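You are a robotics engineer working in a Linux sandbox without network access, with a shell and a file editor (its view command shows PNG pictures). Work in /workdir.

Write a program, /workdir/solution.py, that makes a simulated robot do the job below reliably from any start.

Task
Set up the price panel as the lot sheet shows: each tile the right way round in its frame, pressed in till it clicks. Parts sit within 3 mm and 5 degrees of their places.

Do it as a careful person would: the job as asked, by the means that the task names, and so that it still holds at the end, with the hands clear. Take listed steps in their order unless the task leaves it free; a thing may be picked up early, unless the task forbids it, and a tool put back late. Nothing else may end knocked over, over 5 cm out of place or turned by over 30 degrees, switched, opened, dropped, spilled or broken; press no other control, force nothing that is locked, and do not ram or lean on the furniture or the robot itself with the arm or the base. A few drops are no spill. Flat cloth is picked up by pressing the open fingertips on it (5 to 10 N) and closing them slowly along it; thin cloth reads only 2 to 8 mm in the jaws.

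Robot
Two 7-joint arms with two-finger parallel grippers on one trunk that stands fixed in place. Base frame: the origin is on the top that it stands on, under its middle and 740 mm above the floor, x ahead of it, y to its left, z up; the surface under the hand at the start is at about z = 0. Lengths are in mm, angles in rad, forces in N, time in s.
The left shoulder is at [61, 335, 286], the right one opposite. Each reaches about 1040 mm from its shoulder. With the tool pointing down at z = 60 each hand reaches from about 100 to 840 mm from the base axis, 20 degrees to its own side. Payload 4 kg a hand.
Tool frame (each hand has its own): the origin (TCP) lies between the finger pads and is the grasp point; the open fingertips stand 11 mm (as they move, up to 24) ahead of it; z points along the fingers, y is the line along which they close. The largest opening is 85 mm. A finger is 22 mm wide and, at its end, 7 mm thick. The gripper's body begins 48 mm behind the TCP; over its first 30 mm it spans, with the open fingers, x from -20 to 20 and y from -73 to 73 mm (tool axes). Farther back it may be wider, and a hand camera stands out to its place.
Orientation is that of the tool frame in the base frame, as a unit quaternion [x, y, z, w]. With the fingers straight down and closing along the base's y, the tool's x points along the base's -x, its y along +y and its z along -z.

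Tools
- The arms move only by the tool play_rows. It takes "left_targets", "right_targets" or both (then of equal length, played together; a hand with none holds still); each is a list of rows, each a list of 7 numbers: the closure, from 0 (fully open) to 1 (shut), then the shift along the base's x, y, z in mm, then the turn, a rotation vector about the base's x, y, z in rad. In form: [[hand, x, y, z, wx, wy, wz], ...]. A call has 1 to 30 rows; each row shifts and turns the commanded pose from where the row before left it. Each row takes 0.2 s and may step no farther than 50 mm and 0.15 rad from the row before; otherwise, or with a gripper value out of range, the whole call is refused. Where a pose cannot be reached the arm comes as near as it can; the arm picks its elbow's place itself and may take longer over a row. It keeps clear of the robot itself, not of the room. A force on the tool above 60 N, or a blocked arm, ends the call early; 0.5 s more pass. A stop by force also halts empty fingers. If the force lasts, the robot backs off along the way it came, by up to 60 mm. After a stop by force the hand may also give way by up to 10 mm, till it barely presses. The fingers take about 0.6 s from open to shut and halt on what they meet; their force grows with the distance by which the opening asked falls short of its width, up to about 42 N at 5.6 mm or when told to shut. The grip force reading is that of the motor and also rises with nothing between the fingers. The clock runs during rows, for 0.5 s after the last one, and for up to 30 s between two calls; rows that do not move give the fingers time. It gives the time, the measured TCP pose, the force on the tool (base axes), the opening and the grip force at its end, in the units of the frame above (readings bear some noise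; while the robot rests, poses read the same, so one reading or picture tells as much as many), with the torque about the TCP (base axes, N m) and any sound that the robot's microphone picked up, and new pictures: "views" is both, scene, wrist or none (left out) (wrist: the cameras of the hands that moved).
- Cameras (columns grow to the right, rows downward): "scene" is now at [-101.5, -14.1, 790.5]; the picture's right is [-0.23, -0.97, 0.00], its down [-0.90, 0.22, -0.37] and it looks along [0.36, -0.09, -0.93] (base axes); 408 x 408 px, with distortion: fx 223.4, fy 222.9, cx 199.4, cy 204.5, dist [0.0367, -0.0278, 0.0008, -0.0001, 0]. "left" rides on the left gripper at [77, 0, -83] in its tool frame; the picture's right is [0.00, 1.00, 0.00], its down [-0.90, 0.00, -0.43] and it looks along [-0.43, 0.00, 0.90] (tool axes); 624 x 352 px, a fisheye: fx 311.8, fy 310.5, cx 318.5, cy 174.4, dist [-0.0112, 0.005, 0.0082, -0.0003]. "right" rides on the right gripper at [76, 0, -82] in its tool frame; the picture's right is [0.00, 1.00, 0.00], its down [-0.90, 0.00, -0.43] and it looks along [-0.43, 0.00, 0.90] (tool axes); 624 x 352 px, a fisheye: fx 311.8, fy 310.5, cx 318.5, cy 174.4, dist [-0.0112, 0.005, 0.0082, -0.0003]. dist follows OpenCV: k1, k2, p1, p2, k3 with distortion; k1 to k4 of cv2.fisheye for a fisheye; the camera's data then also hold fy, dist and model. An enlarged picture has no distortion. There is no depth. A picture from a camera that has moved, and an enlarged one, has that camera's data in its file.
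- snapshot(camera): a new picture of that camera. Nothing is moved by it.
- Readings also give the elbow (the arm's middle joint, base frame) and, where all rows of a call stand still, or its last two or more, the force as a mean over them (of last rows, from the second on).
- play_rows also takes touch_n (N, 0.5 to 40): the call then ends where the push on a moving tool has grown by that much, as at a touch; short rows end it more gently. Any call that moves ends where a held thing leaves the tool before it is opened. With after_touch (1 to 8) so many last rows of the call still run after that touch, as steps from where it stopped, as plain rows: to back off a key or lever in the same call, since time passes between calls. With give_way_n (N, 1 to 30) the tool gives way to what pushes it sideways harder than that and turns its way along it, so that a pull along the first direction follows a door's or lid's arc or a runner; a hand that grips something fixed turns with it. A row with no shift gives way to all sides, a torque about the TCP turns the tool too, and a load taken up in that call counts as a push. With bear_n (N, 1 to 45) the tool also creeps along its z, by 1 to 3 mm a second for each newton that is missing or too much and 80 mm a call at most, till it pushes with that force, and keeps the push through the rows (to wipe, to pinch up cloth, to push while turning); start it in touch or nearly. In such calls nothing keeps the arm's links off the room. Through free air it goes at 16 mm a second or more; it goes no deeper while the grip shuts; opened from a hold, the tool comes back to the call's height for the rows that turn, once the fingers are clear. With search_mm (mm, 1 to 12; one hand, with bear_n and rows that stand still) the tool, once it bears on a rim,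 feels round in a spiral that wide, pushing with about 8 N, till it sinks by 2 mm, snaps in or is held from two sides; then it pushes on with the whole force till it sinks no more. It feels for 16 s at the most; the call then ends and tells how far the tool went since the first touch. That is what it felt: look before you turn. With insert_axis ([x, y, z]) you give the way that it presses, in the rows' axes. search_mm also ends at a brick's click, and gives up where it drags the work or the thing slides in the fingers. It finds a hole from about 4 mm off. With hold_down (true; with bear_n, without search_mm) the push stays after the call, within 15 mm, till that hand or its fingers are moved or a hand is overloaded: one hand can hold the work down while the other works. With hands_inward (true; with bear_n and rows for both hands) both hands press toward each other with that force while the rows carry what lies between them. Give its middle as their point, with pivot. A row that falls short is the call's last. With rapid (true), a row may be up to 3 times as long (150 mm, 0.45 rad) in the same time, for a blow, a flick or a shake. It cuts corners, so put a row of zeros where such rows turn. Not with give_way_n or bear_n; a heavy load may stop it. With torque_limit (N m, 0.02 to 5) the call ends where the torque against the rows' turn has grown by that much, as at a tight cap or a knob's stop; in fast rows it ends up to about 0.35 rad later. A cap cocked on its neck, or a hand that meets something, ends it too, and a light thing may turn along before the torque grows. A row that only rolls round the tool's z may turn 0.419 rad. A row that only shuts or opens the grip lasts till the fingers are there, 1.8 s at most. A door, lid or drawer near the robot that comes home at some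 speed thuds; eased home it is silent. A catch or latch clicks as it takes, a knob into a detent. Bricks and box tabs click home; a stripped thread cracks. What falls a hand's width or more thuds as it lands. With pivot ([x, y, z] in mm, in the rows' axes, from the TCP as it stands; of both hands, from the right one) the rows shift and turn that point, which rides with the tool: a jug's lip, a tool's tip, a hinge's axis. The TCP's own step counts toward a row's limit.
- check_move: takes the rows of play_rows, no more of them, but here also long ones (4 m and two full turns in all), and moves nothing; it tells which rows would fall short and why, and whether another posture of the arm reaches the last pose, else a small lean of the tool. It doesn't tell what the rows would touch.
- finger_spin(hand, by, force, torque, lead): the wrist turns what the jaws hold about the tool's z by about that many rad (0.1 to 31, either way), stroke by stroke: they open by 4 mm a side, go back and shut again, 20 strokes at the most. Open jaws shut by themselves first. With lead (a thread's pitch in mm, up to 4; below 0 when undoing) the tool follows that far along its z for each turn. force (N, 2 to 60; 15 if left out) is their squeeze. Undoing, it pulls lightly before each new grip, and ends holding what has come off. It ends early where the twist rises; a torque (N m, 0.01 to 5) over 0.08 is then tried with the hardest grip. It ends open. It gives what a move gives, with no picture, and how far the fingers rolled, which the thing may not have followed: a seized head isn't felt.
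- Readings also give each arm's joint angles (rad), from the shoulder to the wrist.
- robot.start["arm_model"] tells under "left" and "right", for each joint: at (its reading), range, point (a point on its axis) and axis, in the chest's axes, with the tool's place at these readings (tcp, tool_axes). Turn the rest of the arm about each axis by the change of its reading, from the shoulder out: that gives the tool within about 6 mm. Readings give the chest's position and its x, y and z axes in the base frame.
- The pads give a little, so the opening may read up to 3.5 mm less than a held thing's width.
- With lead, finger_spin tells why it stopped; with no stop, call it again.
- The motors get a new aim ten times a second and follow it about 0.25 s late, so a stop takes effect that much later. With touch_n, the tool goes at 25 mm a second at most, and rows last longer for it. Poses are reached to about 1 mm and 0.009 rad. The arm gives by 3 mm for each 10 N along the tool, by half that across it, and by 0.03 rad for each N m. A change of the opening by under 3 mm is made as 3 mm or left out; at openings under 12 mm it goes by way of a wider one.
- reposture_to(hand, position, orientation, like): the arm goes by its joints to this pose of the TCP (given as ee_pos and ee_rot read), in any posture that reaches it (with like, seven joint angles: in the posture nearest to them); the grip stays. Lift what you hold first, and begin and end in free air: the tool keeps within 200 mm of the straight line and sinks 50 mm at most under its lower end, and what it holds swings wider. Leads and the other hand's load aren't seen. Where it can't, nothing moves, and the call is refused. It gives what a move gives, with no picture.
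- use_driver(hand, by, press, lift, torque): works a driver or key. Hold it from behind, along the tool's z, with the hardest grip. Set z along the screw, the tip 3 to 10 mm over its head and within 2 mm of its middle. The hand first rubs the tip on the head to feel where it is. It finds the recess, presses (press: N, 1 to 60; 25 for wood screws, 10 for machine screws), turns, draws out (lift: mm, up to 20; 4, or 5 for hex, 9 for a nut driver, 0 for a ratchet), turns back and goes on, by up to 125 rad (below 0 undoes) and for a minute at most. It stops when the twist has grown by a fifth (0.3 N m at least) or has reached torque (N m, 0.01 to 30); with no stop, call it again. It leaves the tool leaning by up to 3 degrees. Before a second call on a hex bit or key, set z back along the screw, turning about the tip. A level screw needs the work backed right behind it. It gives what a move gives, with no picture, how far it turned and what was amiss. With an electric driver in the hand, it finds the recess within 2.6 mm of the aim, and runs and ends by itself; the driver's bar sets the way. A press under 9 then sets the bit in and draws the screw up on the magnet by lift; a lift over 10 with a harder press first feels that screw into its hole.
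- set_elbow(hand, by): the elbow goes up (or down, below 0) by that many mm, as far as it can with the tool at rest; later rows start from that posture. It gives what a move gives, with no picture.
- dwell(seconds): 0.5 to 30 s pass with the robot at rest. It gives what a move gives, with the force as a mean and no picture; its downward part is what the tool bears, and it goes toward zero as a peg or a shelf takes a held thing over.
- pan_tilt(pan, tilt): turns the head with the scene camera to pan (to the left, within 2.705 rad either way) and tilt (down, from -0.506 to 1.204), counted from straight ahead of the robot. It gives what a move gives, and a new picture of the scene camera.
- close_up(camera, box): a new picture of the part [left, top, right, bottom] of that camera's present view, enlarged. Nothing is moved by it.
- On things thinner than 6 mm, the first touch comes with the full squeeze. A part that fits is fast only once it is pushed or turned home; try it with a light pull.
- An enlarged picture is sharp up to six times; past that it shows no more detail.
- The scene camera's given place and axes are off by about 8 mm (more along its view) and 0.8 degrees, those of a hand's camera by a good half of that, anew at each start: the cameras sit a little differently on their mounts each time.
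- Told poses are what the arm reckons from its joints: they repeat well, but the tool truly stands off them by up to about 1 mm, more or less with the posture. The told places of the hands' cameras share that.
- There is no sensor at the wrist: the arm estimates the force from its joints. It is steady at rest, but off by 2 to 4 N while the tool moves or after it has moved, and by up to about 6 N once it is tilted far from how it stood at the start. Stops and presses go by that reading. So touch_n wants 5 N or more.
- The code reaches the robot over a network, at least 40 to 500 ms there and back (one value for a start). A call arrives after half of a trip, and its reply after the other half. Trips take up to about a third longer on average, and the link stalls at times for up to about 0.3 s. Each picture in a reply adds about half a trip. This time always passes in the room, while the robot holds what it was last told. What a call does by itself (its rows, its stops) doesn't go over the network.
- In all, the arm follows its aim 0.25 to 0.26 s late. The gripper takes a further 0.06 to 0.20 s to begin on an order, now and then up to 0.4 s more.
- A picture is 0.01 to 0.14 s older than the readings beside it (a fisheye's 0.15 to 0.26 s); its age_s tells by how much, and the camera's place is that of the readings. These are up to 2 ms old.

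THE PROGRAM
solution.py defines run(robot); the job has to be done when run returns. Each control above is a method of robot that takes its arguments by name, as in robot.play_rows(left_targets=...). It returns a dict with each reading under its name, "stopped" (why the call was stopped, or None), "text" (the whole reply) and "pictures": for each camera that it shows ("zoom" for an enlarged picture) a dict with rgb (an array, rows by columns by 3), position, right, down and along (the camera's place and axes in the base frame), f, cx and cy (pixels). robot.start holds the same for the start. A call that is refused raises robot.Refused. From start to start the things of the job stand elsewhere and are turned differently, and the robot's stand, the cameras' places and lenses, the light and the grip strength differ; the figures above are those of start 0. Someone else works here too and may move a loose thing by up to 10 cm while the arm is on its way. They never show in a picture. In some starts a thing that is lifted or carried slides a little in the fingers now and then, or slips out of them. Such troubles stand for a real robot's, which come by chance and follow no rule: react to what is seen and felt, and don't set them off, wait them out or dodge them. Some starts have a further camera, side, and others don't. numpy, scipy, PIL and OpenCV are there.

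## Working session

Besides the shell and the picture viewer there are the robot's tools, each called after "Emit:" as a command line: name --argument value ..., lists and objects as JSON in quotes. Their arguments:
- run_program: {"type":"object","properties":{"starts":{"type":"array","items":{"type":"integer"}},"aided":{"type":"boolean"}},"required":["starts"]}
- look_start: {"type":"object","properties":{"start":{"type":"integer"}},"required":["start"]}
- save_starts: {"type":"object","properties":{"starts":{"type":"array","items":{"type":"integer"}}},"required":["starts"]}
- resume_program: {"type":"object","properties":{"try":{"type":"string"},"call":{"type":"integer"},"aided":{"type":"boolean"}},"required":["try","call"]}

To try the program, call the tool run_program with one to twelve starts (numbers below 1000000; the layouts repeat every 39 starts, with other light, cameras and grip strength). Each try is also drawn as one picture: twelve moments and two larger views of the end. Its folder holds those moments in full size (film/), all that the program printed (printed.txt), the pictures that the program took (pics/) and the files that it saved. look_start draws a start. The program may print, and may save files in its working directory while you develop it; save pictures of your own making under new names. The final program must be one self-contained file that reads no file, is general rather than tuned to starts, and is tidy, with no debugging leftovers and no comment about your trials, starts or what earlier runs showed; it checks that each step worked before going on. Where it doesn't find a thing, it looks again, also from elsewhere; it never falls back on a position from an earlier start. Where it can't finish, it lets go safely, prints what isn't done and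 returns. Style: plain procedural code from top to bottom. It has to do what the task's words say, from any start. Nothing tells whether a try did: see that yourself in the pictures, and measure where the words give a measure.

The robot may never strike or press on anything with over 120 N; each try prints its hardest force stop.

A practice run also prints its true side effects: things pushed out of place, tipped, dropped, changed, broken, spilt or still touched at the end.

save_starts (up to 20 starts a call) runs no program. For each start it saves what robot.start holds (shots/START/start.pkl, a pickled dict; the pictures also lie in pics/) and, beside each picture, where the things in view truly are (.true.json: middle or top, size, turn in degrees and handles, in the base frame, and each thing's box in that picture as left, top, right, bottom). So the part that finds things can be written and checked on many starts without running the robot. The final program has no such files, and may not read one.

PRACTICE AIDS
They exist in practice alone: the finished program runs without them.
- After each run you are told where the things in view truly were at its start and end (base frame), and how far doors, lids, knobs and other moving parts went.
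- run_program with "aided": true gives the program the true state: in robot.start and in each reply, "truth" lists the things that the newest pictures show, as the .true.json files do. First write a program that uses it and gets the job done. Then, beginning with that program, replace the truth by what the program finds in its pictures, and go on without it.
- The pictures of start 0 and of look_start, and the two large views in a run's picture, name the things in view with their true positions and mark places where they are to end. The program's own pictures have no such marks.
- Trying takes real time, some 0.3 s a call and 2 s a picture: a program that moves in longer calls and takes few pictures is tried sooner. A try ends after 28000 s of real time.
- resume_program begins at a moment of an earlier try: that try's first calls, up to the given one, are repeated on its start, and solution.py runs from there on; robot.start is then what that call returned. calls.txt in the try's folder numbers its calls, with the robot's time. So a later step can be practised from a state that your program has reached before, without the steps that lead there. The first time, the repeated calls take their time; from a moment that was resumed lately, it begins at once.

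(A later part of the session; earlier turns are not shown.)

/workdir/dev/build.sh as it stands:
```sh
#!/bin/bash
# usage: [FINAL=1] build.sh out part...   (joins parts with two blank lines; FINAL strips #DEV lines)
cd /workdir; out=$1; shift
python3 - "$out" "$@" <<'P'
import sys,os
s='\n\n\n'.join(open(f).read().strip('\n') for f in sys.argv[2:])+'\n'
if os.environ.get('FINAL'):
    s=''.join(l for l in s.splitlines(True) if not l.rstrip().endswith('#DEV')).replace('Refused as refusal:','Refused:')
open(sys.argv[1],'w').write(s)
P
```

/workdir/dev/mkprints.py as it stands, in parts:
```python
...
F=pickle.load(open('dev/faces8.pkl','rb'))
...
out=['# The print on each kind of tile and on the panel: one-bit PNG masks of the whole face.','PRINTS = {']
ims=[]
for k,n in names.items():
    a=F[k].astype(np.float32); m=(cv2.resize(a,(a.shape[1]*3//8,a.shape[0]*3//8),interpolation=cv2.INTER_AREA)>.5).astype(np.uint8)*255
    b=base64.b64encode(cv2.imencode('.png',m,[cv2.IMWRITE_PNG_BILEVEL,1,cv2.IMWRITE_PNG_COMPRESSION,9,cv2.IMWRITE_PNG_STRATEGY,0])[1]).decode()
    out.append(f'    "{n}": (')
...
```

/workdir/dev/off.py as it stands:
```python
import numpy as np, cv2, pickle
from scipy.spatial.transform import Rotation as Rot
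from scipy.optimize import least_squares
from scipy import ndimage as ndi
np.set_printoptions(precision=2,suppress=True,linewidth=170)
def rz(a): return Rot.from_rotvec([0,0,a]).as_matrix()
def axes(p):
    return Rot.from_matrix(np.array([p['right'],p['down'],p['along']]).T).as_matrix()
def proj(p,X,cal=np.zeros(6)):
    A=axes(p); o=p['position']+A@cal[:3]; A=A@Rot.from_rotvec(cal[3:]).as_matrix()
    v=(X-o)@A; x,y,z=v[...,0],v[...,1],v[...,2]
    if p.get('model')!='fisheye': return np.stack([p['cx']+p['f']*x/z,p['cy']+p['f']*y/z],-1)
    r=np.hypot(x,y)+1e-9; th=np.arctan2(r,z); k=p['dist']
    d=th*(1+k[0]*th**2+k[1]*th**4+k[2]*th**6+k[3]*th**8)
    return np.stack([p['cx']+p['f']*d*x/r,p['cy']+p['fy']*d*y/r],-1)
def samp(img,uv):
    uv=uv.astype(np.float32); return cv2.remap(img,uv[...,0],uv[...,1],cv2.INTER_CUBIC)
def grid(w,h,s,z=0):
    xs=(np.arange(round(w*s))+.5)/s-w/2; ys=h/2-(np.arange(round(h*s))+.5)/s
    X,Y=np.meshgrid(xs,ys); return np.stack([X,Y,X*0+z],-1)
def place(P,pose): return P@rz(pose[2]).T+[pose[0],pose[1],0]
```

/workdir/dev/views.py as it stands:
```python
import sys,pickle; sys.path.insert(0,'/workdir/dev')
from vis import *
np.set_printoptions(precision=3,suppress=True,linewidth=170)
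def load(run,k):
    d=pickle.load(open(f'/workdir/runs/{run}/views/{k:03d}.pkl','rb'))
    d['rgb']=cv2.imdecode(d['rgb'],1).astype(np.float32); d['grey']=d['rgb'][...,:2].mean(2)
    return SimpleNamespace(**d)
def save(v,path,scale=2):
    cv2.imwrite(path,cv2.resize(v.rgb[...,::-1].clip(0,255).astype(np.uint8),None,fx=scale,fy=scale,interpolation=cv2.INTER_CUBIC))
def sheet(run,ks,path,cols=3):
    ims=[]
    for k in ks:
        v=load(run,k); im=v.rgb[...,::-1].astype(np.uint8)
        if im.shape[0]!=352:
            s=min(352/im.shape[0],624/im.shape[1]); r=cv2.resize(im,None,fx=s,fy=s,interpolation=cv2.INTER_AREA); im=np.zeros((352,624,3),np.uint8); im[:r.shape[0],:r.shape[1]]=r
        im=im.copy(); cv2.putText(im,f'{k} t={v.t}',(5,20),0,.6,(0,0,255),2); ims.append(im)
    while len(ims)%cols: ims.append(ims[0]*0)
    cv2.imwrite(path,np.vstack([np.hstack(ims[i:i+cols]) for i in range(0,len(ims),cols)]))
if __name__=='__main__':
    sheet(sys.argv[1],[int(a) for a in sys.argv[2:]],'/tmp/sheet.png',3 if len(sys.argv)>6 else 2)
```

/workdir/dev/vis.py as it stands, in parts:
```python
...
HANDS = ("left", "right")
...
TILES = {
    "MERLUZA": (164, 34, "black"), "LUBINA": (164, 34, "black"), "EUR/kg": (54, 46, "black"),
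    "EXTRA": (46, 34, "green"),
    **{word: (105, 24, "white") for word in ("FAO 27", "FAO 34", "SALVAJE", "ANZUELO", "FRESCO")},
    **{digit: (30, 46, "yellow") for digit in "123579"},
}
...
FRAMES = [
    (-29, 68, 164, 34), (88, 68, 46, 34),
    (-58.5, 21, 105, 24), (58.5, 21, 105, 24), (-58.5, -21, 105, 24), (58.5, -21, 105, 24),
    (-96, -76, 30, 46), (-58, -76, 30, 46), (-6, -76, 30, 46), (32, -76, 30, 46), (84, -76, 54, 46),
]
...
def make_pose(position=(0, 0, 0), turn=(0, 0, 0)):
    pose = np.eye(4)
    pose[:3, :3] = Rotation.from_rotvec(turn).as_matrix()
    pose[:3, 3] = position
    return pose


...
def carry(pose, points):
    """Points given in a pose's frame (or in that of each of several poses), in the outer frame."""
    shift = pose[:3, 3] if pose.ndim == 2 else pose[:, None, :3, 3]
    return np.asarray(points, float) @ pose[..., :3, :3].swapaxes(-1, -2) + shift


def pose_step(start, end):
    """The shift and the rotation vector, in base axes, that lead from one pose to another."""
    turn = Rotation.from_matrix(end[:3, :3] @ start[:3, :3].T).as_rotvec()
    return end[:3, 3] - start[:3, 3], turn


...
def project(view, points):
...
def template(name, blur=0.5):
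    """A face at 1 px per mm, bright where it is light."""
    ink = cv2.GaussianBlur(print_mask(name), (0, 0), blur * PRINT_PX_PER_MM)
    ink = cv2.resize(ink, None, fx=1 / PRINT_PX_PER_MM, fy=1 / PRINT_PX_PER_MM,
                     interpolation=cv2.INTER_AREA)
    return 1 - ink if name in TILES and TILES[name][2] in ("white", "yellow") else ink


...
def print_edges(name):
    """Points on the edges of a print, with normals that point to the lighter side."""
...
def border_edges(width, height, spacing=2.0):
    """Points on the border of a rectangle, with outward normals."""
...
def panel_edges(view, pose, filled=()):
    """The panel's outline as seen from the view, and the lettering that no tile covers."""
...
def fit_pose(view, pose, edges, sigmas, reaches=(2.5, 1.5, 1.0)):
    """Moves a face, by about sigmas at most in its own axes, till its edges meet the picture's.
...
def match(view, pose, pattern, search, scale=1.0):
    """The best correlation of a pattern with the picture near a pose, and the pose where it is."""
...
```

```bash
cd /workdir && cat dev/mkfaces.py dev/mkprints.py; grep -n -A8 "37[0-9]\.[0-9] s\|t=37" runs/011_start10/calls.txt | head -40; head -5 runs/011_start10/calls.txt | cut -c1-300
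```

```text
import sys; sys.path.insert(0,'dev')
from off import *
import json
def face(p,t):
    w,h=t['size'][:2]; pose=[*t['centre'][:2],np.radians(t['yaw'])]
    img=p['rgb'].astype(np.float32)
    s=8; m=12
    o=samp(img,proj(p,place(grid(w+2*m,h+2*m,s,11),pose)))
    # find the rectangle
    bg=np.median(np.concatenate([o[:8].reshape(-1,3),o[-8:].reshape(-1,3)]),0)
    n=t['name']; gr=o.mean(2)
    d=(o[...,0]-o[...,2]>70) if 'number' in n else (o[...,1]-o[...,0]>35) if 'grade' in n else (gr<48) if any(k in n for k in('hake','bass','unit')) else gr>185
    d=ndi.binary_fill_holes(ndi.binary_closing(d,iterations=3)); lab,n=ndi.label(ndi.binary_opening(d,iterations=3)); d=lab==lab[lab.shape[0]//2,lab.shape[1]//2]
    r=cv2.minAreaRect(np.argwhere(d)[:,::-1].astype(np.float32)); q=cv2.boxPoints(r)
    c=q.mean(0); q=np.array([q[np.argmax((q-c)@v)] for v in([-1/w,-1/h],[1/w,-1/h],[1/w,1/h],[-1/w,1/h])])
    for it in range(3):
        L=[]
        for i in range(4):
            a,b=q[i],q[(i+1)%4]; e=(b-a)/np.linalg.norm(b-a); n=np.array([e[1],-e[0]])
            B=a+np.linspace(.1,.9,60)[:,None]*(b-a); off=np.arange(-8,8.01,.25)
            pr=samp(o,B[:,None]+off[None,:,None]*n)
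            g=ndi.gaussian_filter1d(np.linalg.norm(np.gradient(ndi.gaussian_filter1d(pr,3,0),axis=1),axis=2),3,1)
            k=np.argmax(g,1); P=B+off[k][:,None]*n
            vx,vy,x0,y0=cv2.fitLine(P.astype(np.float32),cv2.DIST_HUBER,0,.01,.01)[:,0]
            L.append(np.array([vy,-vx,vx*y0-vy*x0]))
        q=np.array([np.cross(L[i-1],L[i]) for i in range(4)]); q=q[:,:2]/q[:,2:]
    dims=[np.linalg.norm(q[i]-q[(i+1)%4])/s for i in range(4)]
    H=cv2.getPerspectiveTransform(q.astype(np.float32),np.float32([[0,0],[w*s,0],[w*s,h*s],[0,h*s]])-.5)
    f=cv2.warpPerspective(o,H,(int(w*s),int(h*s)),flags=cv2.INTER_CUBIC)
    g=f[...,:2].mean(2) if 'grade' not in t['name'] else f[...,0]
    inner=g[8:-8,8:-8]; base=np.median(np.r_[g[8:14,8:-8].ravel(),g[-14:-8,8:-8].ravel()])
    far=np.abs(inner-base); ink=np.median(inner[far>0.7*np.percentile(far,99)])
    a=np.clip((g-base)/(ink-base),0,1); a[:8]=a[-8:]=0; a[:,:8]=a[:,-8:]=0
    ys,xs=np.nonzero(a>.5)
    print(t['name'],np.round(dims,2),'ink box',np.round([(xs.min())/s-w/2,(xs.max()+1)/s-w/2,h/2-ys.min()/s,h/2-(ys.max()+1)/s],2),'rgb',np.median(f[8:14,8:-8].reshape(-1,3),0),ink)
    return a
if __name__=='__main__':
    T={t['name']:t for t in json.load(open('shots/0/pics/000_scene.true.json'))['things']}
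    T['central zone tile']=dict(centre=[175,260,6],yaw=-93,size=[105,24,11],name='central zone tile')
    F={}
    for tag,r in pickle.load(open('runs/005_start0/shots.pkl','rb')):
        if tag[0]=='z' and tag[2:] in T and 'tile' in tag: F[tag[2:]]=face(r['pictures']['zoom'],T[tag[2:]])
    pickle.dump(F,open('dev/faces8.pkl','wb'))
import sys; sys.path.insert(0,'dev')
from off import *
import base64, os
F=pickle.load(open('dev/faces8.pkl','rb'))
names={'hake tile':'MERLUZA','sea bass tile':'LUBINA','grade tile':'EXTRA','northern zone tile':'FAO 27','central zone tile':'FAO 34','wild caught tile':'SALVAJE','line caught tile':'ANZUELO','fresh tile':'FRESCO','number one tile':'1','number two tile':'2','number three tile':'3','number five tile':'5','number seven tile':'7','number nine tile':'9','unit tile':'EUR/kg'}
if 'number five tile' not in F:
    S=np.load('dev/sheet8.npy')[...,:2].mean(2); g=S[(118+76-23)*8:(118+76+23)*8,(125+32-15)*8:(125+32+15)*8]
    a=np.clip((g-np.median(g[20:40,20:-20]))/(28-np.median(g[20:40,20:-20])),0,1); a[:20]=a[-20:]=0; a[:,:20]=a[:,-20:]=0; F['number five tile']=a
M=np.load('dev/panel8.npy')[...,:2].mean(2); P=np.zeros_like(M)
for x,y,w,h in [(0,104,62,11),(-29,68,22,7),(88,68,20,7),(-58.5,21,22,7),(58.5,21,22,7),(-58.5,-21,32,7),(58.5,-21,22,7),(-32,-95,5,9)]:
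    sl=np.s_[int((118-y-h)*8):int((118-y+h)*8),int((125+x-w)*8):int((125+x+w)*8)]
    g=M[sl]; b=np.percentile(g,20); P[sl]=np.clip((g-b)/(np.percentile(g,98)-b),0,1)
F['panel']=P; names['panel']='panel'
out=['# The print on each kind of tile and on the panel: one-bit PNG masks of the whole face.','PRINTS = {']
ims=[]
for k,n in names.items():
    a=F[k].astype(np.float32); m=(cv2.resize(a,(a.shape[1]*3//8,a.shape[0]*3//8),interpolation=cv2.INTER_AREA)>.5).astype(np.uint8)*255
    b=base64.b64encode(cv2.imencode('.png',m,[cv2.IMWRITE_PNG_BILEVEL,1,cv2.IMWRITE_PNG_COMPRESSION,9,cv2.IMWRITE_PNG_STRATEGY,0])[1]).decode()
    out.append(f'    "{n}": (')
    out+= [f'        "{b[i:i+88]}"' for i in range(0,len(b),88)]
    out[-1]+='),'
out.append('}')
open('dev/parts/90_prints.py','w').write('\n'.join(out)+'\n'); print(len(out),'lines')
215:215 370.0 s play_rows
216:216 371.1 s play_rows
217:217 371.9 s play_rows
218:218 373.3 s play_rows
219:219 374.2 s reposture_to
220:220 376.9 s play_rows
221:221 378.0 s play_rows
222-222 380.8 s reposture_to
223-223 382.3 s play_rows
224-224 383.5 s dwell
225-225 383.7 s snapshot
226-226 390.7 s reposture_to
227-227 392.2 s play_rows
228-228 396.2 s play_rows
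229-229 397.1 s play_rows
--
837:837 1371.2 s reposture_to
838:838 1372.9 s play_rows
839:839 1374.1 s dwell
840:840 1374.3 s snapshot
841:841 1377.3 s reposture_to
842:842 1378.8 s play_rows
843-843 1382.5 s play_rows
844-844 1383.7 s play_rows
845-845 1385.5 s reposture_to
846-846 1387.0 s play_rows
847-847 1388.2 s dwell
848-848 1388.4 s snapshot
849-849 1391.4 s reposture_to
850-850 1392.9 s play_rows
1 1.4 s play_rows
2 2.9 s play_rows
3 4.0 s dwell
4 4.2 s snapshot
5 5.8 s dwell
```

```bash
cd /workdir && cat > /tmp/ov.py <<'E'
import sys; sys.path.insert(0,'/workdir/dev')
from views import *
ims=[]
for run,k,name in (('011_start10',59,'EXTRA'),('011_start10',65,'EXTRA'),('011_start10',35,'1'),('011_start10',26,'EUR/kg')):
    z=load(run,k); hand=[h for h in HANDS if z.in_hand[h] is not None][0]
    guess=z.tools[hand]@z.in_hand[hand]
    start=match(z,guess,template(name),12)[1]
    pose,pts=fit_pose(z,start,print_edges(name),(3,3,3,.02,.1,.03))
    im=z.rgb[...,::-1].astype(np.uint8).copy()
    for p in project(z,carry(pose,border_edges(*TILES[name][:2],1.0)[0])): cv2.circle(im,tuple((p*16).astype(int).tolist()),12,(0,0,255),-1,cv2.LINE_AA,4)
    for p in project(z,carry(pose,print_edges(name)[0])): cv2.circle(im,tuple((p*16).astype(int).tolist()),8,(255,0,255),-1,cv2.LINE_AA,4)
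    c=np.zeros((624,624,3),np.uint8); c[:im.shape[0],:im.shape[1]]=im; ims.append(c)
cv2.imwrite('/tmp/sheet.png',np.vstack([np.hstack(ims[:2]),np.hstack(ims[2:])]))
E
python /tmp/ov.py
```

```text
(no output)
```

View /tmp/sheet.png

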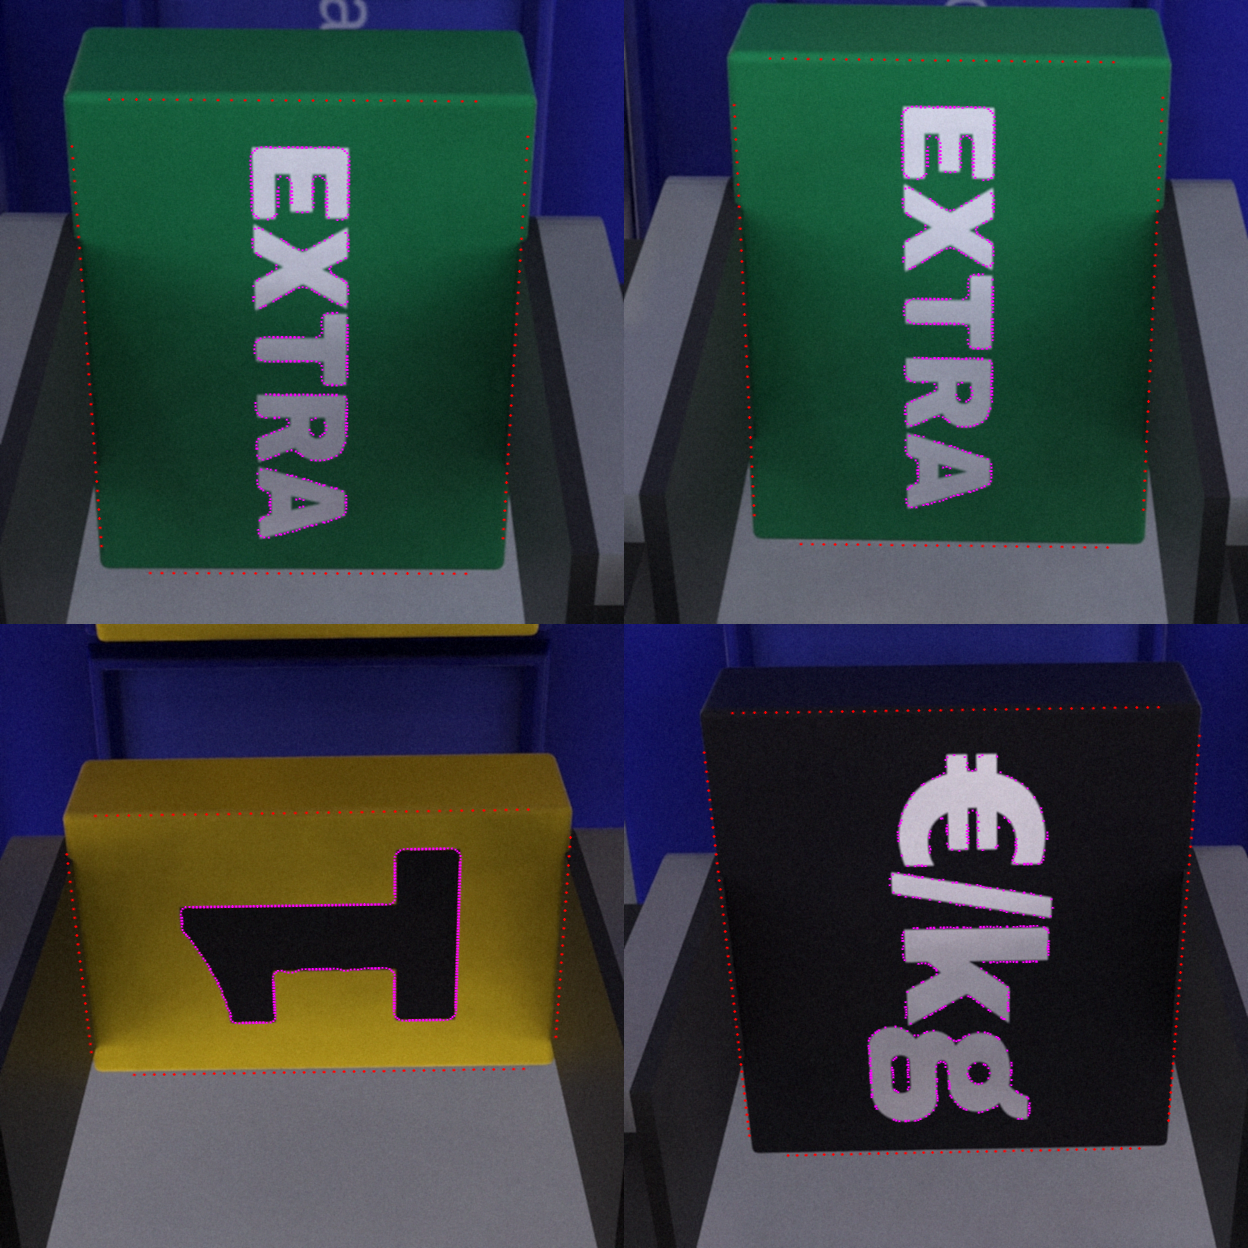

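```bash
cd /workdir && cat dev/off.py; cp dev/faces8.pkl /tmp/faces8_old.pkl; sed 's#dev/faces8.pkl#/tmp/f.pkl#' dev/mkfaces.py > /tmp/mk.py && python /tmp/mk.py
```

```text
import numpy as np, cv2, pickle
from scipy.spatial.transform import Rotation as Rot
from scipy.optimize import least_squares
from scipy import ndimage as ndi
np.set_printoptions(precision=2,suppress=True,linewidth=170)
def rz(a): return Rot.from_rotvec([0,0,a]).as_matrix()
def axes(p):
    return Rot.from_matrix(np.array([p['right'],p['down'],p['along']]).T).as_matrix()
def proj(p,X,cal=np.zeros(6)):
    A=axes(p); o=p['position']+A@cal[:3]; A=A@Rot.from_rotvec(cal[3:]).as_matrix()
    v=(X-o)@A; x,y,z=v[...,0],v[...,1],v[...,2]
    if p.get('model')!='fisheye': return np.stack([p['cx']+p['f']*x/z,p['cy']+p['f']*y/z],-1)
    r=np.hypot(x,y)+1e-9; th=np.arctan2(r,z); k=p['dist']
    d=th*(1+k[0]*th**2+k[1]*th**4+k[2]*th**6+k[3]*th**8)
    return np.stack([p['cx']+p['f']*d*x/r,p['cy']+p['fy']*d*y/r],-1)
def samp(img,uv):
    uv=uv.astype(np.float32); return cv2.remap(img,uv[...,0],uv[...,1],cv2.INTER_CUBIC)
def grid(w,h,s,z=0):
    xs=(np.arange(round(w*s))+.5)/s-w/2; ys=h/2-(np.arange(round(h*s))+.5)/s
    X,Y=np.meshgrid(xs,ys); return np.stack([X,Y,X*0+z],-1)
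def place(P,pose): return P@rz(pose[2]).T+[pose[0],pose[1],0]
line caught tile [104.28  23.78 104.28  23.91] ink box [-44.    43.12   5.75  -5.75] rgb [254.06 239.32 230.91] 33.62277
wild caught tile [104.2   23.86 104.21  23.8 ] ink box [-43.62  43.38   6.25  -6.12] rgb [235.55 221.36 213.86] 30.056465
fresh tile [104.23  23.78 104.17  23.85] ink box [-42.88  43.38   6.88  -6.88] rgb [235.6  221.9  214.76] 30.568626
northern zone tile [104.28  23.86 104.28  23.86] ink box [-42.5   43.25   8.    -8.  ] rgb [243.76 228.97 222.4 ] 32.47693
hake tile [162.99  33.59 162.89  33.71] ink box [-67.88  69.     9.12  -9.  ] rgb [28.99 25.65 29.24] 225.1421
sea bass tile [162.89  33.66 163.01  33.75] ink box [-66.88  68.75  11.62 -11.38] rgb [32.74 29.3  33.33] 246.68918
central zone tile [104.48  23.81 104.44  23.87] ink box [-42.5   43.75   8.12  -8.12] rgb [244.19 228.3  220.57] 32.959297
grade tile [43.77 32.26 43.77 32.34] ink box [-19.    19.12   3.62  -3.62] rgb [28.54 98.24 59.07] 209.69336
unit tile [51.46 43.75 51.4  43.75] ink box [-22.5   22.5    9.62  -9.5 ] rgb [28.86 25.75 30.19] 223.93741
number one tile [28.65 43.91 28.65 43.9 ] ink box [ -8.62  10.88  13.   -12.88] rgb [223.83 181.37  32.6 ] 25.995794
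number three tile [28.63 43.93 28.63 43.96] ink box [-11.    10.88  13.5  -13.38] rgb [213.41 173.78  30.56] 25.290329
number nine tile [28.6  43.86 28.62 43.86] ink box [-11.25  10.88  13.38 -13.38] rgb [225.17 182.42  33.3 ] 27.367138
number seven tile [28.96 44.36 28.96 44.4 ] ink box [-10.88  10.88  13.   -12.88] rgb [207.82 167.9   29.57] 25.059258
number two tile [28.95 44.36 28.94 44.35] ink box [-10.75  10.62  13.12 -13.12] rgb [224.24 183.37  33.  ] 28.985239
```

```bash
cd /workdir && python - <<'E'
p='dev/mkprints.py'; s=open(p).read()
old=s[s.index("    a=F[k].astype(np.float32); m="):s.index("    out.append(f'    \"{n}\": (')")]
new='''    a=F[k].astype(np.float32)
    if n=='panel':
        m=(cv2.resize(a,(a.shape[1]*3//8,a.shape[0]*3//8),interpolation=cv2.INTER_AREA)>.5).astype(np.uint8)*255
        buf=cv2.imencode('.png',m,[cv2.IMWRITE_PNG_BILEVEL,1,cv2.IMWRITE_PNG_COMPRESSION,9,cv2.IMWRITE_PNG_STRATEGY,0])[1].tobytes()
    else:
        h,w=a.shape[0]/8,a.shape[1]/8; e=0.18 if n in('MERLUZA','LUBINA','EXTRA','EUR/kg') else 0.0
        S=24; xs=((np.arange(int(w*S))+.5)/S-w/2)*w/(w-e); ys=((np.arange(int(h*S))+.5)/S-h/2)*h/(h-e)
        X,Y=np.meshgrid((xs+w/2)*8-.5,(ys+h/2)*8-.5)
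        fine=(cv2.remap(cv2.GaussianBlur(a,(0,0),.6),X.astype(np.float32),Y.astype(np.float32),cv2.INTER_CUBIC)>.5).astype(np.float32)
        m=cv2.resize(fine,(int(w*3),int(h*3)),interpolation=cv2.INTER_AREA)
        L=LEVELS if w<60 else 4
        q=np.round(m*(L-1)).astype(np.uint8)
        im=Image.fromarray(q,'P'); im.putpalette([round(255*v/(L-1)) for v in range(L) for _ in range(3)])
        f=io.BytesIO(); im.save(f,'PNG',optimize=True,bits=2 if L==4 else 4); buf=f.getvalue()
    b=base64.b64encode(buf).decode()
'''
s=s.replace(old,new).replace("import base64, os","import base64, os, io\nfrom PIL import Image\nLEVELS=16").replace("one-bit PNG masks","PNG masks")
open(p,'w').write(s)
E
cp dev/parts/90_prints.py /tmp/90_old.py; python dev/mkprints.py
cat > /tmp/held.py <<'E'
import sys,re; sys.path.insert(0,'/workdir/dev')
from views import *
import vis
# in-hand views: relative error of tile vs panel, from logged truth
rows=[]
for run in sys.argv[1:]:
    L=open(f'runs/{run}/printed.txt').read().split('\n'); name=None
    for i,l in enumerate(L):
        m=re.match(r'(\S+( \d\d)?) t=\S+ at',l)
        if m: name=m.group(1)
        m=re.search(r'\[v(\d+)\]  held \d+/\d \[(.*?)\] \[(.*?)\] ERR \[(.*?)\]',l)
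        if m and 'ERR' in L[i+1]:
            z=load(run,int(m.group(1))); hand=[h for h in HANDS if z.in_hand[h] is not None][0]
            guess=z.tools[hand]@z.in_hand[hand]
            old=guess@make_pose(np.array(m.group(2).split(),float),np.array(m.group(3).split(),float))
            err=np.array(eval(m.group(4))); perr=np.array(eval(re.search(r'ERR (\[.*?\])',L[i+1]).group(1)))
            start=match(z,guess,template(name),12)[1]
            pose,pts=fit_pose(z,start,print_edges(name),(3,3,3,.02,.1,.03))
            new=err+pose[:3,3]-old[:3,3]
            ray=pose[:3,3]-z.pose[:3,3]; ray/=np.linalg.norm(ray)
            rows.append((name,run,len(pts),(err-perr)@ray,(new-perr)@ray,np.linalg.norm((new-perr)[:2]),pose_step(np.eye(4),np.linalg.inv(guess)@pose)[1].round(3)))
for r in sorted(rows,key=lambda r:r[0]): print(f'{r[0]:8s} {r[1]:12s} {r[2]} along ray old {r[3]:5.1f} new {r[4]:5.1f} xy {r[5]:.1f}',r[6])
print('rms',np.sqrt(np.mean([r[3]**2 for r in rows])),np.sqrt(np.mean([r[4]**2 for r in rows])),'mean',np.mean([r[4] for r in rows]))
E
dev/build.sh dev/vis.py dev/parts/[0-9]*; python /tmp/held.py 011_start10 011_start27 011_start8
```

```text
260 lines
1        011_start10  298 along ray old   0.0 new  -0.4 xy 1.1 [ 0.007 -0.006  0.002]
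1        011_start10  298 along ray old  -0.0 new  -0.4 xy 1.4 [ 0.024  0.072 -0.003]
1        011_start27  298 along ray old  -0.1 new  -0.5 xy 0.9 [ 0.002 -0.005  0.005]
1        011_start8   298 along ray old  -0.6 new  -0.8 xy 0.7 [ 0.003  0.002 -0.001]
2        011_start10  409 along ray old   0.0 new  -0.8 xy 0.1 [ 0.005  0.005 -0.002]
2        011_start27  409 along ray old  -0.4 new  -1.4 xy 1.2 [-0.002  0.005 -0.004]
2        011_start8   409 along ray old  -0.9 new  -0.6 xy 0.5 [-0.     0.     0.002]
5        011_start10  441 along ray old   0.6 new   0.3 xy 0.6 [-0.012 -0.     0.001]
5        011_start27  441 along ray old   1.1 new   0.7 xy 1.2 [-0.005 -0.004  0.001]
5        011_start8   441 along ray old  -0.7 new  -1.0 xy 1.3 [-0.     0.002 -0.003]
9        011_start10  444 along ray old  -1.7 new  -2.2 xy 2.1 [-0.003 -0.007 -0.005]
9        011_start27  445 along ray old  -0.9 new  -0.8 xy 0.5 [-0.003  0.002 -0.003]
9        011_start8   445 along ray old  -1.5 new  -1.9 xy 1.9 [ 0.001 -0.002  0.009]
ANZUELO  011_start10  500 along ray old  -0.0 new  -0.2 xy 0.7 [-0.    -0.     0.003]
ANZUELO  011_start27  500 along ray old  -1.4 new  -1.6 xy 1.2 [-0.001  0.005  0.003]
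ANZUELO  011_start8   500 along ray old  -1.1 new  -1.2 xy 1.3 [ 0.002  0.003 -0.005]
EUR/kg   011_start10  499 along ray old   0.4 new  -0.1 xy 0.6 [-0.002  0.     0.002]
EUR/kg   011_start27  498 along ray old   0.1 new  -0.4 xy 0.5 [-0.005  0.002  0.   ]
EUR/kg   011_start8   500 along ray old   0.3 new  -0.3 xy 0.4 [-0.003  0.003 -0.003]
EXTRA    011_start10  499 along ray old   2.6 new  -0.5 xy 0.9 [ 0.006  0.002 -0.003]
EXTRA    011_start10  499 along ray old   2.4 new  -0.6 xy 0.6 [ 0.013 -0.098 -0.004]
EXTRA    011_start10  499 along ray old   2.8 new  -0.2 xy 0.4 [ 0.006  0.027 -0.001]
EXTRA    011_start10  499 along ray old   1.8 new  -0.9 xy 0.3 [-0.003 -0.034 -0.   ]
EXTRA    011_start10  499 along ray old   2.7 new  -0.2 xy 0.7 [-0.023  0.003 -0.006]
EXTRA    011_start10  499 along ray old -10.8 new -13.3 xy 24.2 [-0.013 -0.019  0.01 ]
EXTRA    011_start10  500 along ray old -10.8 new -13.5 xy 23.1 [-0.01   0.004  0.014]
EXTRA    011_start10  499 along ray old   1.9 new  -0.8 xy 0.7 [ 0.023 -0.003 -0.   ]
EXTRA    011_start10  499 along ray old   1.8 new  -0.5 xy 1.6 [-0.008 -0.032  0.004]
EXTRA    011_start10  499 along ray old   2.6 new  -0.3 xy 0.7 [-0.003 -0.     0.006]
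EXTRA    011_start27  499 along ray old   3.7 new   0.4 xy 0.7 [-0.005 -0.001  0.014]
EXTRA    011_start27  499 along ray old   3.0 new   0.1 xy 1.4 [0.012 0.003 0.01 ]
EXTRA    011_start27  500 along ray old   3.3 new  -0.0 xy 0.1 [ 0.064 -0.023 -0.003]
EXTRA    011_start27  499 along ray old   1.9 new   0.4 xy 0.4 [-0.013  0.01  -0.001]
EXTRA    011_start8   499 along ray old   2.6 new  -0.4 xy 0.9 [ 0.002  0.004 -0.002]
FAO 27   011_start27  500 along ray old  -0.4 new  -0.9 xy 0.7 [-0.003  0.     0.006]
FAO 27   011_start8   500 along ray old  -0.2 new  -0.8 xy 0.9 [-0.     0.002  0.002]
FRESCO   011_start10  500 along ray old  -0.5 new  -0.2 xy 0.4 [ 0.001  0.003 -0.   ]
FRESCO   011_start27  499 along ray old  -0.8 new  -0.4 xy 0.4 [-0.001  0.002  0.002]
FRESCO   011_start8   500 along ray old  -0.4 new  -0.5 xy 0.1 [-0.002  0.     0.001]
MERLUZA  011_start10  500 along ray old  -0.7 new  -0.9 xy 0.2 [ 0.007  0.002 -0.006]
MERLUZA  011_start10  500 along ray old  -0.7 new  -0.8 xy 0.3 [0.011 0.01  0.002]
MERLUZA  011_start10  500 along ray old  -0.8 new  -1.0 xy 0.9 [ 0.001 -0.006 -0.001]
MERLUZA  011_start10  500 along ray old  -0.5 new  -0.7 xy 0.6 [-0.003 -0.004  0.003]
MERLUZA  011_start27  500 along ray old  -0.9 new  -1.1 xy 1.6 [-0.002  0.002  0.005]
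MERLUZA  011_start8   500 along ray old  -0.4 new  -0.6 xy 0.5 [0.002 0.004 0.002]
SALVAJE  011_start10  500 along ray old  -1.1 new  -0.8 xy 0.9 [-0.002  0.     0.002]
SALVAJE  011_start27  500 along ray old  -1.4 new  -1.0 xy 0.2 [-0.004  0.001 -0.005]
SALVAJE  011_start8   500 along ray old  -0.7 new  -0.5 xy 0.3 [ 0.001 -0.002  0.001]
rms 2.671101001407998 2.850943008458383 mean -1.1232712713310729
```

```bash
cd /workdir && cut -c1-200 runs/011_start10/printed.txt | sed -n 231,330p | grep -v "FAO 27\|drag 1\|965\|966\|96[0-9]\." ; grep -c . runs/011_start27/printed.txt;  grep -v "^\[v[0-9]*\]\[v\|grip True\|panel \[\|top 20\|bear 30\|settled\|set in: touched True" runs/011_start27/printed.txt | cut -c1-170 | sed -n 1,90p
```

```text
    settled by [-0.2 -0.2  0.4]
[v85]  found [468.9 102.1  21.2] [-0.03 -0.01  1.  ] ERR [0.9, 0.1, 0.7] 0.6 tilt 0
  top 20.3     973.1 None ['heard: snap']
  bear 30: top 19.2 F [-9.2, -10.3, 29.4]
  look right at [469. -17.  11.] cost 0.3 t=977.0
[v86]  found [472.  -15.2  23.5] [-0.01 -0.05  1.  ] ERR [1.0, -0.2, 3.0] -0.3 tilt 0
EXTRA t=979.7 at [472. -15.  24.] ('right', 34, 0, 0.7, False)
[v87]  seen 0.99 off [ 0.2  0.3 -1.5] [-1.4 -0.7  0.5] room 6.2 ERR [1.2, 0.1, 1.5] 0.3 tilt 0
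  grip True gap 34.0 at [-0.5 -0.3 -0. ]
    settled by [-0.1  0.2 -0.3]
[v88][v89]  held 490/1 [ 1.18  0.7  -1.94] [-0.01 -0.04  0.01] ERR [0.6, -1.8, -0.4] 0.2 tilt 2
  panel [array([ 0.395, -0.422,  1.264]), array([-0.   , -0.001,  0.004])] ERR [1.0, -24.7, 1.3] 0.8 tilt 0
  set in: touched True proud 1.6
  top 22.0  bear 30: top 21.8 F [-7.6, -5.9, 29.0]
  bear 45: top 21.7 F [-11.8, -9.1, 44.1]
  look right at [473. -38.  11.] cost 0.2 t=1018.5
[v90]  found [472.6 -31.8  20.7] [-0.03  0.07  1.  ] ERR [0.6, 0.2, -0.8] 0.6 tilt 6
EXTRA t=1021.2 at [473. -32.  21.] ('right', 34, 0, 0.8, False)
[v91]  seen 0.99 off [0.  0.2 1.1] [-1.9  0.7 -0.4] room 5.3 ERR [0.6, 0.3, 0.3] 0.3 tilt 6
  grip True gap 34.0 at [-0.4  0.6  0.3]
    settled by [-0.3 -0.6 -0.7]
[v92][v93]  held 490/1 [ 0.71  0.95 -0.89] [-0.01 -0.02  0.01] ERR [0.9, -1.8, -0.6] 0.7 tilt 1
  panel [array([1.03 , 1.642, 0.556]), array([ 0.003,  0.009, -0.007])] ERR [2.0, -23.4, 0.6] 0.6 tilt 0
  set in: touched True proud 3.2
  top 22.3  bear 30: top 22.1 F [-7.3, -6.1, 29.4]
  bear 45: top 22.0 F [-12.7, -8.8, 44.8]
  look right at [474. -37.  11.] cost 0.1 t=1059.3
[v94]  found [472.7 -30.6  19.6] [0.01 0.1  1.  ] ERR [0.7, 0.4, -1.9] 0.7 tilt 6
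EXTRA t=1062.2 at [473. -31.  20.] ('right', 34, 0.25, 1.1, False)
[v95]  seen 0.99 off [-0.  -1.3 -0.6] [ -4.2 -13.4   1.6] room -16.9 ERR [0.7, -0.9, -2.5] 0.4 tilt 6
EXTRA t=1068.2 at [473. -32.  19.] None
  drag 5.049773874525269 right [64.67156728 26.78784027  0.        ]
  force [0.0, -1.4, 4.9] [472.4 -24.4  45.4]
  force [-1.4, -0.6, -0.3] [536.8   2.3  42.7]
  look right at [537.  -5.  11.] cost 0.2 t=1085.3
[v96]  found [473.5 -30.3  22.3] [0.05 0.03 1.  ] ERR [0.5, -0.3, 0.8] -0.1 tilt 5
EXTRA t=1088.2 at [474. -30.  22.] ('right', 34, 0, 0.3, False)
[v97]  seen 0.99 off [ 0.1 -0.  -0.9] [-4.4 -5.1  1.3] room 1.7 ERR [0.7, -0.3, -0.1] 0.8 tilt 5
EXTRA t=1095.6 at [474. -30.  21.] ('right', 34, 0, 0.6, False)
    settled by [ 0.   0.1 -0.3]
[v98]  seen 0.99 off [-0.1  0.5  0.7] [ 0.9  4.6 -0.9] room 6.4 ERR [0.6, 0.2, 0.6] 0.4 tilt 5
  grip True gap 34.0 at [-0.5  0.2  0.2]
[v99][v100]  held 490/1 [ 1.5  -0.04 -1.32] [ 0.02 -0.03  0.  ] ERR [0.1, -1.8, -0.6] 0.1 tilt 2
  panel [array([0.528, 0.647, 0.921]), array([ 0.001,  0.001, -0.002])] ERR [-0.5, -0.6, 0.9] 0.7 tilt 0
  set in: touched True proud 0.9
  look right at [402.  71.   8.] cost 0.4 t=1243.5
[v109]   SALVAJE: (0.97, [0.3, -0.2])   FRESCO: (0.97, [-0.3, -0.3])   9: (0.99, [-0.5, -0.1])   EUR/kg: (0.99, [-0.5, -0.7])   5: (0.99, [-0.7, -0.1])   2: (0.99, [-0.6, 0.5])   1: (0.99, [-0.5, 0.6]
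  look right at [472. -15.  11.] cost 0.2 t=1258.0
[v110]  found [472.5 -14.   21.4] [-0.03  0.    1.  ] ERR [0.5, 0.0, 0.9] 0.2 tilt 0
EXTRA t=1260.7 at [473. -14.  21.] ('right', 34, 0, 0.2, False)
[v111]  seen 0.99 off [0.  0.8 2. ] [ 2.2  1.1 -0.4] room 5.7 ERR [0.5, 0.8, 2.8] -0.2 tilt 0
  grip True gap 34.0 at [-0.7 -0.   0.2]
[v112][v113]  held 493/1 [ 2.15  0.4  -3.18] [-0.   -0.05  0.01] ERR [1.1, -1.4, -0.4] 0.1 tilt 2
  panel [array([ 0.073, -0.006,  0.881]), array([ 0.002,  0.001, -0.001])] ERR [-0.5, -0.2, 0.9] -0.1 tilt 0
  set in: touched True proud 1.5
  top 21.5  bear 30: top 21.1 F [-8.7, -8.3, 30.0]
  bear 45: top 20.5 F [-13.2, -12.1, 45.0]
  look right at [472. -13.  11.] cost 0.3 t=1299.3
[v114]  found [472.6 -11.6  22.3] [-0.    0.04  1.  ] ERR [0.6, -0.6, 1.8] 0.6 tilt 4
EXTRA t=1302.0 at [473. -12.  22.] ('right', 34, 0, 0.3, False)
[v115]  seen 0.99 off [0.  1.  1.4] [ 7.7  1.2 -0.1] room 5.3 ERR [0.6, 0.4, 3.2] 0.5 tilt 4
EXTRA t=1309.6 at [473. -11.  24.] ('right', 34, 0, 0.1, False)
    settled by [-0.1  0.1 -0.3]
[v116]  seen 0.99 off [-0.  -0.9 -2. ] [-1.3 -1.5  0. ] room 5.4 ERR [0.6, -0.5, 1.3] 0.6 tilt 4
  grip True gap 34.0 at [-0.  -0.2 -0.4]
    settled by [ 0.2 -0.1  0.4]
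[v117][v118]  held 490/1 [ 1.39  1.02 -1.77] [-0.   -0.02  0.01] ERR [0.7, -1.9, -0.6] 0.6 tilt 0
211
  look left at [244.   1.   8.] cost 1.4 t=27.3
[v4]  look left at [245.  13.   8.] cost 1.9 t=34.6
[v5]  look left at [243.  13.   8.] cost 2.0 t=42.5
[v6]  look left at [253.  15.   8.] cost 1.1 t=58.3
[v7]  mount [-0.705 -3.529 10.331  0.004  0.001 -0.004] [0.51, 0.67, 0.47, 7.01]
  look left at [252.   4.   8.] cost 2.3 t=73.1
[v8]  mount [-0.75  -3.293 10.292  0.006  0.001 -0.003] [0.47, 0.43, 7.01, 0.52]
  look left at [244.  14.   8.] cost 1.9 t=80.0
[v9]  mount [-0.779 -3.487 10.246  0.005  0.001 -0.003] [0.41, 7.12, 0.52, 0.44]
  look left at [243.  13.   8.] cost 2.1 t=88.1
[v10]  mount [-1.037 -3.47  10.298  0.005  0.002 -0.004] [7.28, 0.51, 0.43, 0.4]
  look left at [254.  15.   8.] cost 1.3 t=103.9
[v11]  mount [-0.864 -2.499 10.354  0.008  0.001 -0.006] [0.56, 0.46, 0.5, 0.61]
    path left 2
    path right 2
  look right at [249.  15.   8.] cost 1.4 t=120.4
[v12]  look right at [249.  19.   8.] cost 2.0 t=129.1
[v13]  look right at [252.   8.   8.] cost 1.9 t=134.7
[v14]  look right at [242.  12.   8.] cost 0.8 t=145.4
[v15]  look right at [242.  12.   8.] cost 2.6 t=163.0
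[v16]  mount [-3.646 -3.163 -7.405 -0.004 -0.004  0.003] [0.34, 0.47, 0.37, 0.46]
  look right at [ 405. -214.  123.] cost 0.3 t=168.4
[v17]   read MERLUZA 0.97 0.49   read EXTRA 0.94 0.94   read FAO 27 0.96 0.16   read SALVAJE 0.97 0.37   read ANZUELO 0.97 0.37   read FRESCO 0.97 0.41   read 1 0.99 0.32
The sheet shows: MERLUZA, EXTRA, FAO 27, SALVAJE, ANZUELO, FRESCO, 1, 2, 9, 5, EUR/kg
  missing ['FAO 27']
  look right at [ -59. -184.   11.] cost 0.7 t=186.6
[v18]  missing ['FAO 27']
    path right 2
  look right at [445. 500.  11.] cost 1.2 t=197.3
[v19]  missing []
panel ERR [-1.1, 1.1, 0.0] 0.1 tilt 0 sheet ERR [-1.9, 2.7, 0.0] 0.0 tilt 0
   9 [55. 94.] 0.99 True ERR [-1.3, 1.9, -0.0] -1.1 tilt 0
   EXTRA [ 150. -240.] 0.99 True ERR [0.7, 1.3, -0.0] -0.5 tilt 0
   LUBINA [328. 297.] 0.98 True ERR [-0.7, 3.2, 0.0] 0.4 tilt 0
   5 [-75. 140.] 0.96 True ERR [-5.6, 2.5, 0.0] 0.3 tilt 0
   FRESCO [459. 188.] 0.81 True ERR [4.4, 6.2, 0.0] 0.2 tilt 0
   ANZUELO [590. 160.] 0.94 True ERR [5.9, 5.4, 0.0] 0.0 tilt 0
   SALVAJE [524. -20.] 0.97 True ERR [1.5, 1.3, 0.0] 0.6 tilt 0
   1 [   8. -135.] 0.99 True ERR [-0.7, 2.0, -0.0] -0.6 tilt 0
   3 [ -39. -200.] 0.99 True ERR [-0.4, 1.8, 0.0] 0.8 tilt 0
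   2 [-133. -268.] 0.99 True ERR [-0.4, 0.9, -0.0] 1.6 tilt 0
   EUR/kg [ 121. -159.] 0.99 True ERR [-0.4, 0.6, 0.0] -0.4 tilt 0
   7 [-43. -83.] 0.99 True ERR [-1.0, 2.1, 0.0] 0.7 tilt 0
   MERLUZA [393. 245.] 0.99 True ERR [0.9, 3.9, 0.0] -0.3 tilt 0
   FAO 34 [448. 415.] 0.98 True ERR [-0.6, 1.2, 0.0] -0.5 tilt 0
   FAO 27 [654. 410.] 0.98 True ERR [0.8, 1.2, 0.0] -0.3 tilt 0
FRESCO t=198.7 at [459. 188.  11.] ('right', 24, 0, 0.6, False)
[v20]  seen 0.99 off [-4.8 -5.3  0. ] [-0.   0.   0.5] room 43.5 ERR [-0.4, 0.9, 0.0] 0.7 tilt 0
MERLUZA t=235.9 at [390. 242.  11.] ('right', 34, 0, 0.6, False)
[v23]  seen 0.99 off [ 0.5 -0.4 -0. ] [ 0.  -0.  -0.1] room 36.3 ERR [-1.2, 0.9, 0.0] -0.5 tilt 0
ANZUELO t=274.2 at [585. 155.  11.] ('right', 24, 0, 0.7, False)
[v26]  seen 0.98 off [-2.   0.5  0. ] [-0.   0.   0.1] room 149.5 ERR [-0.8, 0.5, 0.0] 0.2 tilt 0
9 t=314.6 at [55. 94. 11.] ('right', 46, 0, 0.6, False)
[v29]  seen 1.00 off [ 0.6 -1.2  0. ] [-0.   0.   1.9] room 44.9 ERR [-0.7, 0.7, 0.0] 0.8 tilt 0
5 t=350.4 at [-71. 138.  11.] ('right', 46, -0.25, 1.4, False)
[v32]  seen 1.00 off [ 1.3 -0.2 -0. ] [-0.  -0.   0.3] room 133.4 ERR [-1.0, 0.4, 0.0] 0.4 tilt 0
SALVAJE t=387.6 at [524. -20.  11.] ('right', 24, 0, 2.1, False)
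[v35]  seen 0.98 off [-2.  -0.6  0. ] [ 0.  0. -0.] room 102.1 ERR [-0.6, 0.8, 0.0] 0.6 tilt 0
FAO 27 t=422.8 at [654. 410.  11.] ('left', 24, 0, 2.5, False)
    path right 2
    off posture right [ 0.    0.    0.    0.4   0.    1.5  -0.18] [ 0.39 -0.01  0.38  0.41  0.    1.5  -0.18]
    path left 2
[v38]  seen 0.98 off [-1.7 -1.5  0. ] [0.  0.  0.1] room 119.4 ERR [-0.9, -0.3, 0.0] -0.2 tilt 0
EXTRA t=480.2 at [ 150. -240.   11.] ('left', 34, -0.25, 1.3, False)
[v41]  seen 0.99 off [ 0.7 -1.5  0. ] [-0.   0.   0.2] room 18.7 ERR [1.4, -0.2, 0.0] -0.3 tilt 0
  look left at [248. -99.  11.] cost 0.2 t=520.1
[v44]  found [248.5 -96.2  23.1] [-0.06 -0.07  1.  ] ERR [1.5, 0.8, 2.6] 0.5 tilt 4
EXTRA t=523.1 at [249. -96.  23.] ('left', 34, 0, 0.2, False)
[v45]  seen 0.99 off [-0.6 -1.7 -6.3] [-2.5  3.2  0.6] room -9.5 ERR [0.9, -0.9, -3.7] 1.1 tilt 4
EXTRA t=531.0 at [248. -98.  17.] None
  drag 5.04796956932871 left [-49.49747468 -49.49747468   0.        ]
  force [-0.2, 1.0, 4.7] [ 243.1 -104.1   44.1]
  force [-0.1, -0.1, -0.1] [ 193.5 -153.9   42.2]
  look left at [ 198. -147.   11.] cost 0.2 t=549.7
[v46]  found [246.2 -99.2  27.3] [0.08 0.04 1.  ] ERR [1.2, 0.8, 6.8] 0.2 tilt 0
EXTRA t=552.5 at [246. -99.  27.] ('left', 34, 0, 0.3, False)
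[v47]  seen 0.99 off [ 0.5 -0.  -7.3] [ 2.7 -3.7  0.1] room 2.4 ERR [1.6, 0.7, -0.5] 0.3 tilt 0
  look left at [249. -99.  11.] cost 0.1 t=592.0
[v50]  found [249.5 -97.1  20.3] [-0.  0.  1.] ERR [1.5, 0.9, -0.2] 0.4 tilt 4
EXTRA t=594.9 at [250. -97.  20.] ('left', 34, 0, 0.2, False)
[v51]  seen 0.99 off [-0.4 -1.1 -1. ] [ 3.3  0.6 -0.1] room -4.1 ERR [1.1, -0.3, -1.2] 0.2 tilt 4
EXTRA t=601.8 at [249. -98.  19.] ('left', 34, -0.25, 4.2, False)
[v52]  seen 0.99 off [1.  1.4 3.1] [ 0.8 -2.3  0.2] room 6.2 ERR [2.1, 1.1, 1.9] 0.5 tilt 4
EUR/kg t=624.4 at [ 122. -160.   11.] ('left', 46, 0, 2.6, False)
[v55]  seen 0.99 off [1.4 0.7 0. ] [-0.  -0.  -0.2] room 61.8 ERR [2.4, 0.6, 0.0] 0.2 tilt 0
    path left 2
2 t=665.0 at [-133. -268.   11.] ('left', 30, -0.25, 2.7, False)
    path left 4
[v58]  seen 0.99 off [ 1.2 -0.   0. ] [ 0.   0.  -0.9] room 73.2 ERR [0.8, 0.8, 0.0] 0.7 tilt 0
    path left 3
```

```bash
cd /workdir && cat > /tmp/pv.py <<'E'
import sys; sys.path.insert(0,'/workdir/dev')
from views import *
ims=[]
run=sys.argv[1]
for k in map(int,sys.argv[2:]):
    v=load(run,k); filled=[FRAMES[s] for s in v.seated]
    pose,pts=fit_pose(v,v.panel,panel_edges(v,v.panel,filled),(4, 4, 3, 0.01, 0.01, 0.02),(5, 2.5, 1.5, 1))
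    print(k,v.panel[:3,3].round(1),pose[:3,3].round(1),len(pts))
    im=cv2.resize(v.rgb[...,::-1].astype(np.uint8),None,fx=1.5,fy=1.5)
    for p in project(v,carry(pose,panel_edges(v,pose,filled)[0])): cv2.circle(im,tuple(((p+.5)*24-8).astype(int).clip(-9999,99999).tolist()),10,(0,0,255),-1,cv2.LINE_AA,4)
    for p in project(v,carry(pose,pts)): cv2.circle(im,tuple(((p+.5)*24-8).astype(int).tolist()),16,(0,255,0),-1,cv2.LINE_AA,4)
    ims.append(im)
while len(ims)%2: ims.append(ims[0]*0)
cv2.imwrite('/tmp/sheet.png',np.vstack([np.hstack(ims[i:i+2]) for i in range(0,len(ims),2)]))
E
python /tmp/pv.py 011_start10 86 87 88 99 58 75
```

```text
86 [401.5  70.9   8. ] [400.8  71.1   8.5] 868
87 [401.6  47.7   8. ] [401.9  47.9   8.4] 280
88 [401.6  47.7   8. ] [402.   47.3   9.3] 210
99 [401.   70.8   8. ] [401.5  71.4   8.9] 451
58 [400.2  68.    8. ] [401.   68.2   8.5] 501
75 [399.5  71.1   8. ] [401.5  71.7   8.7] 876
```

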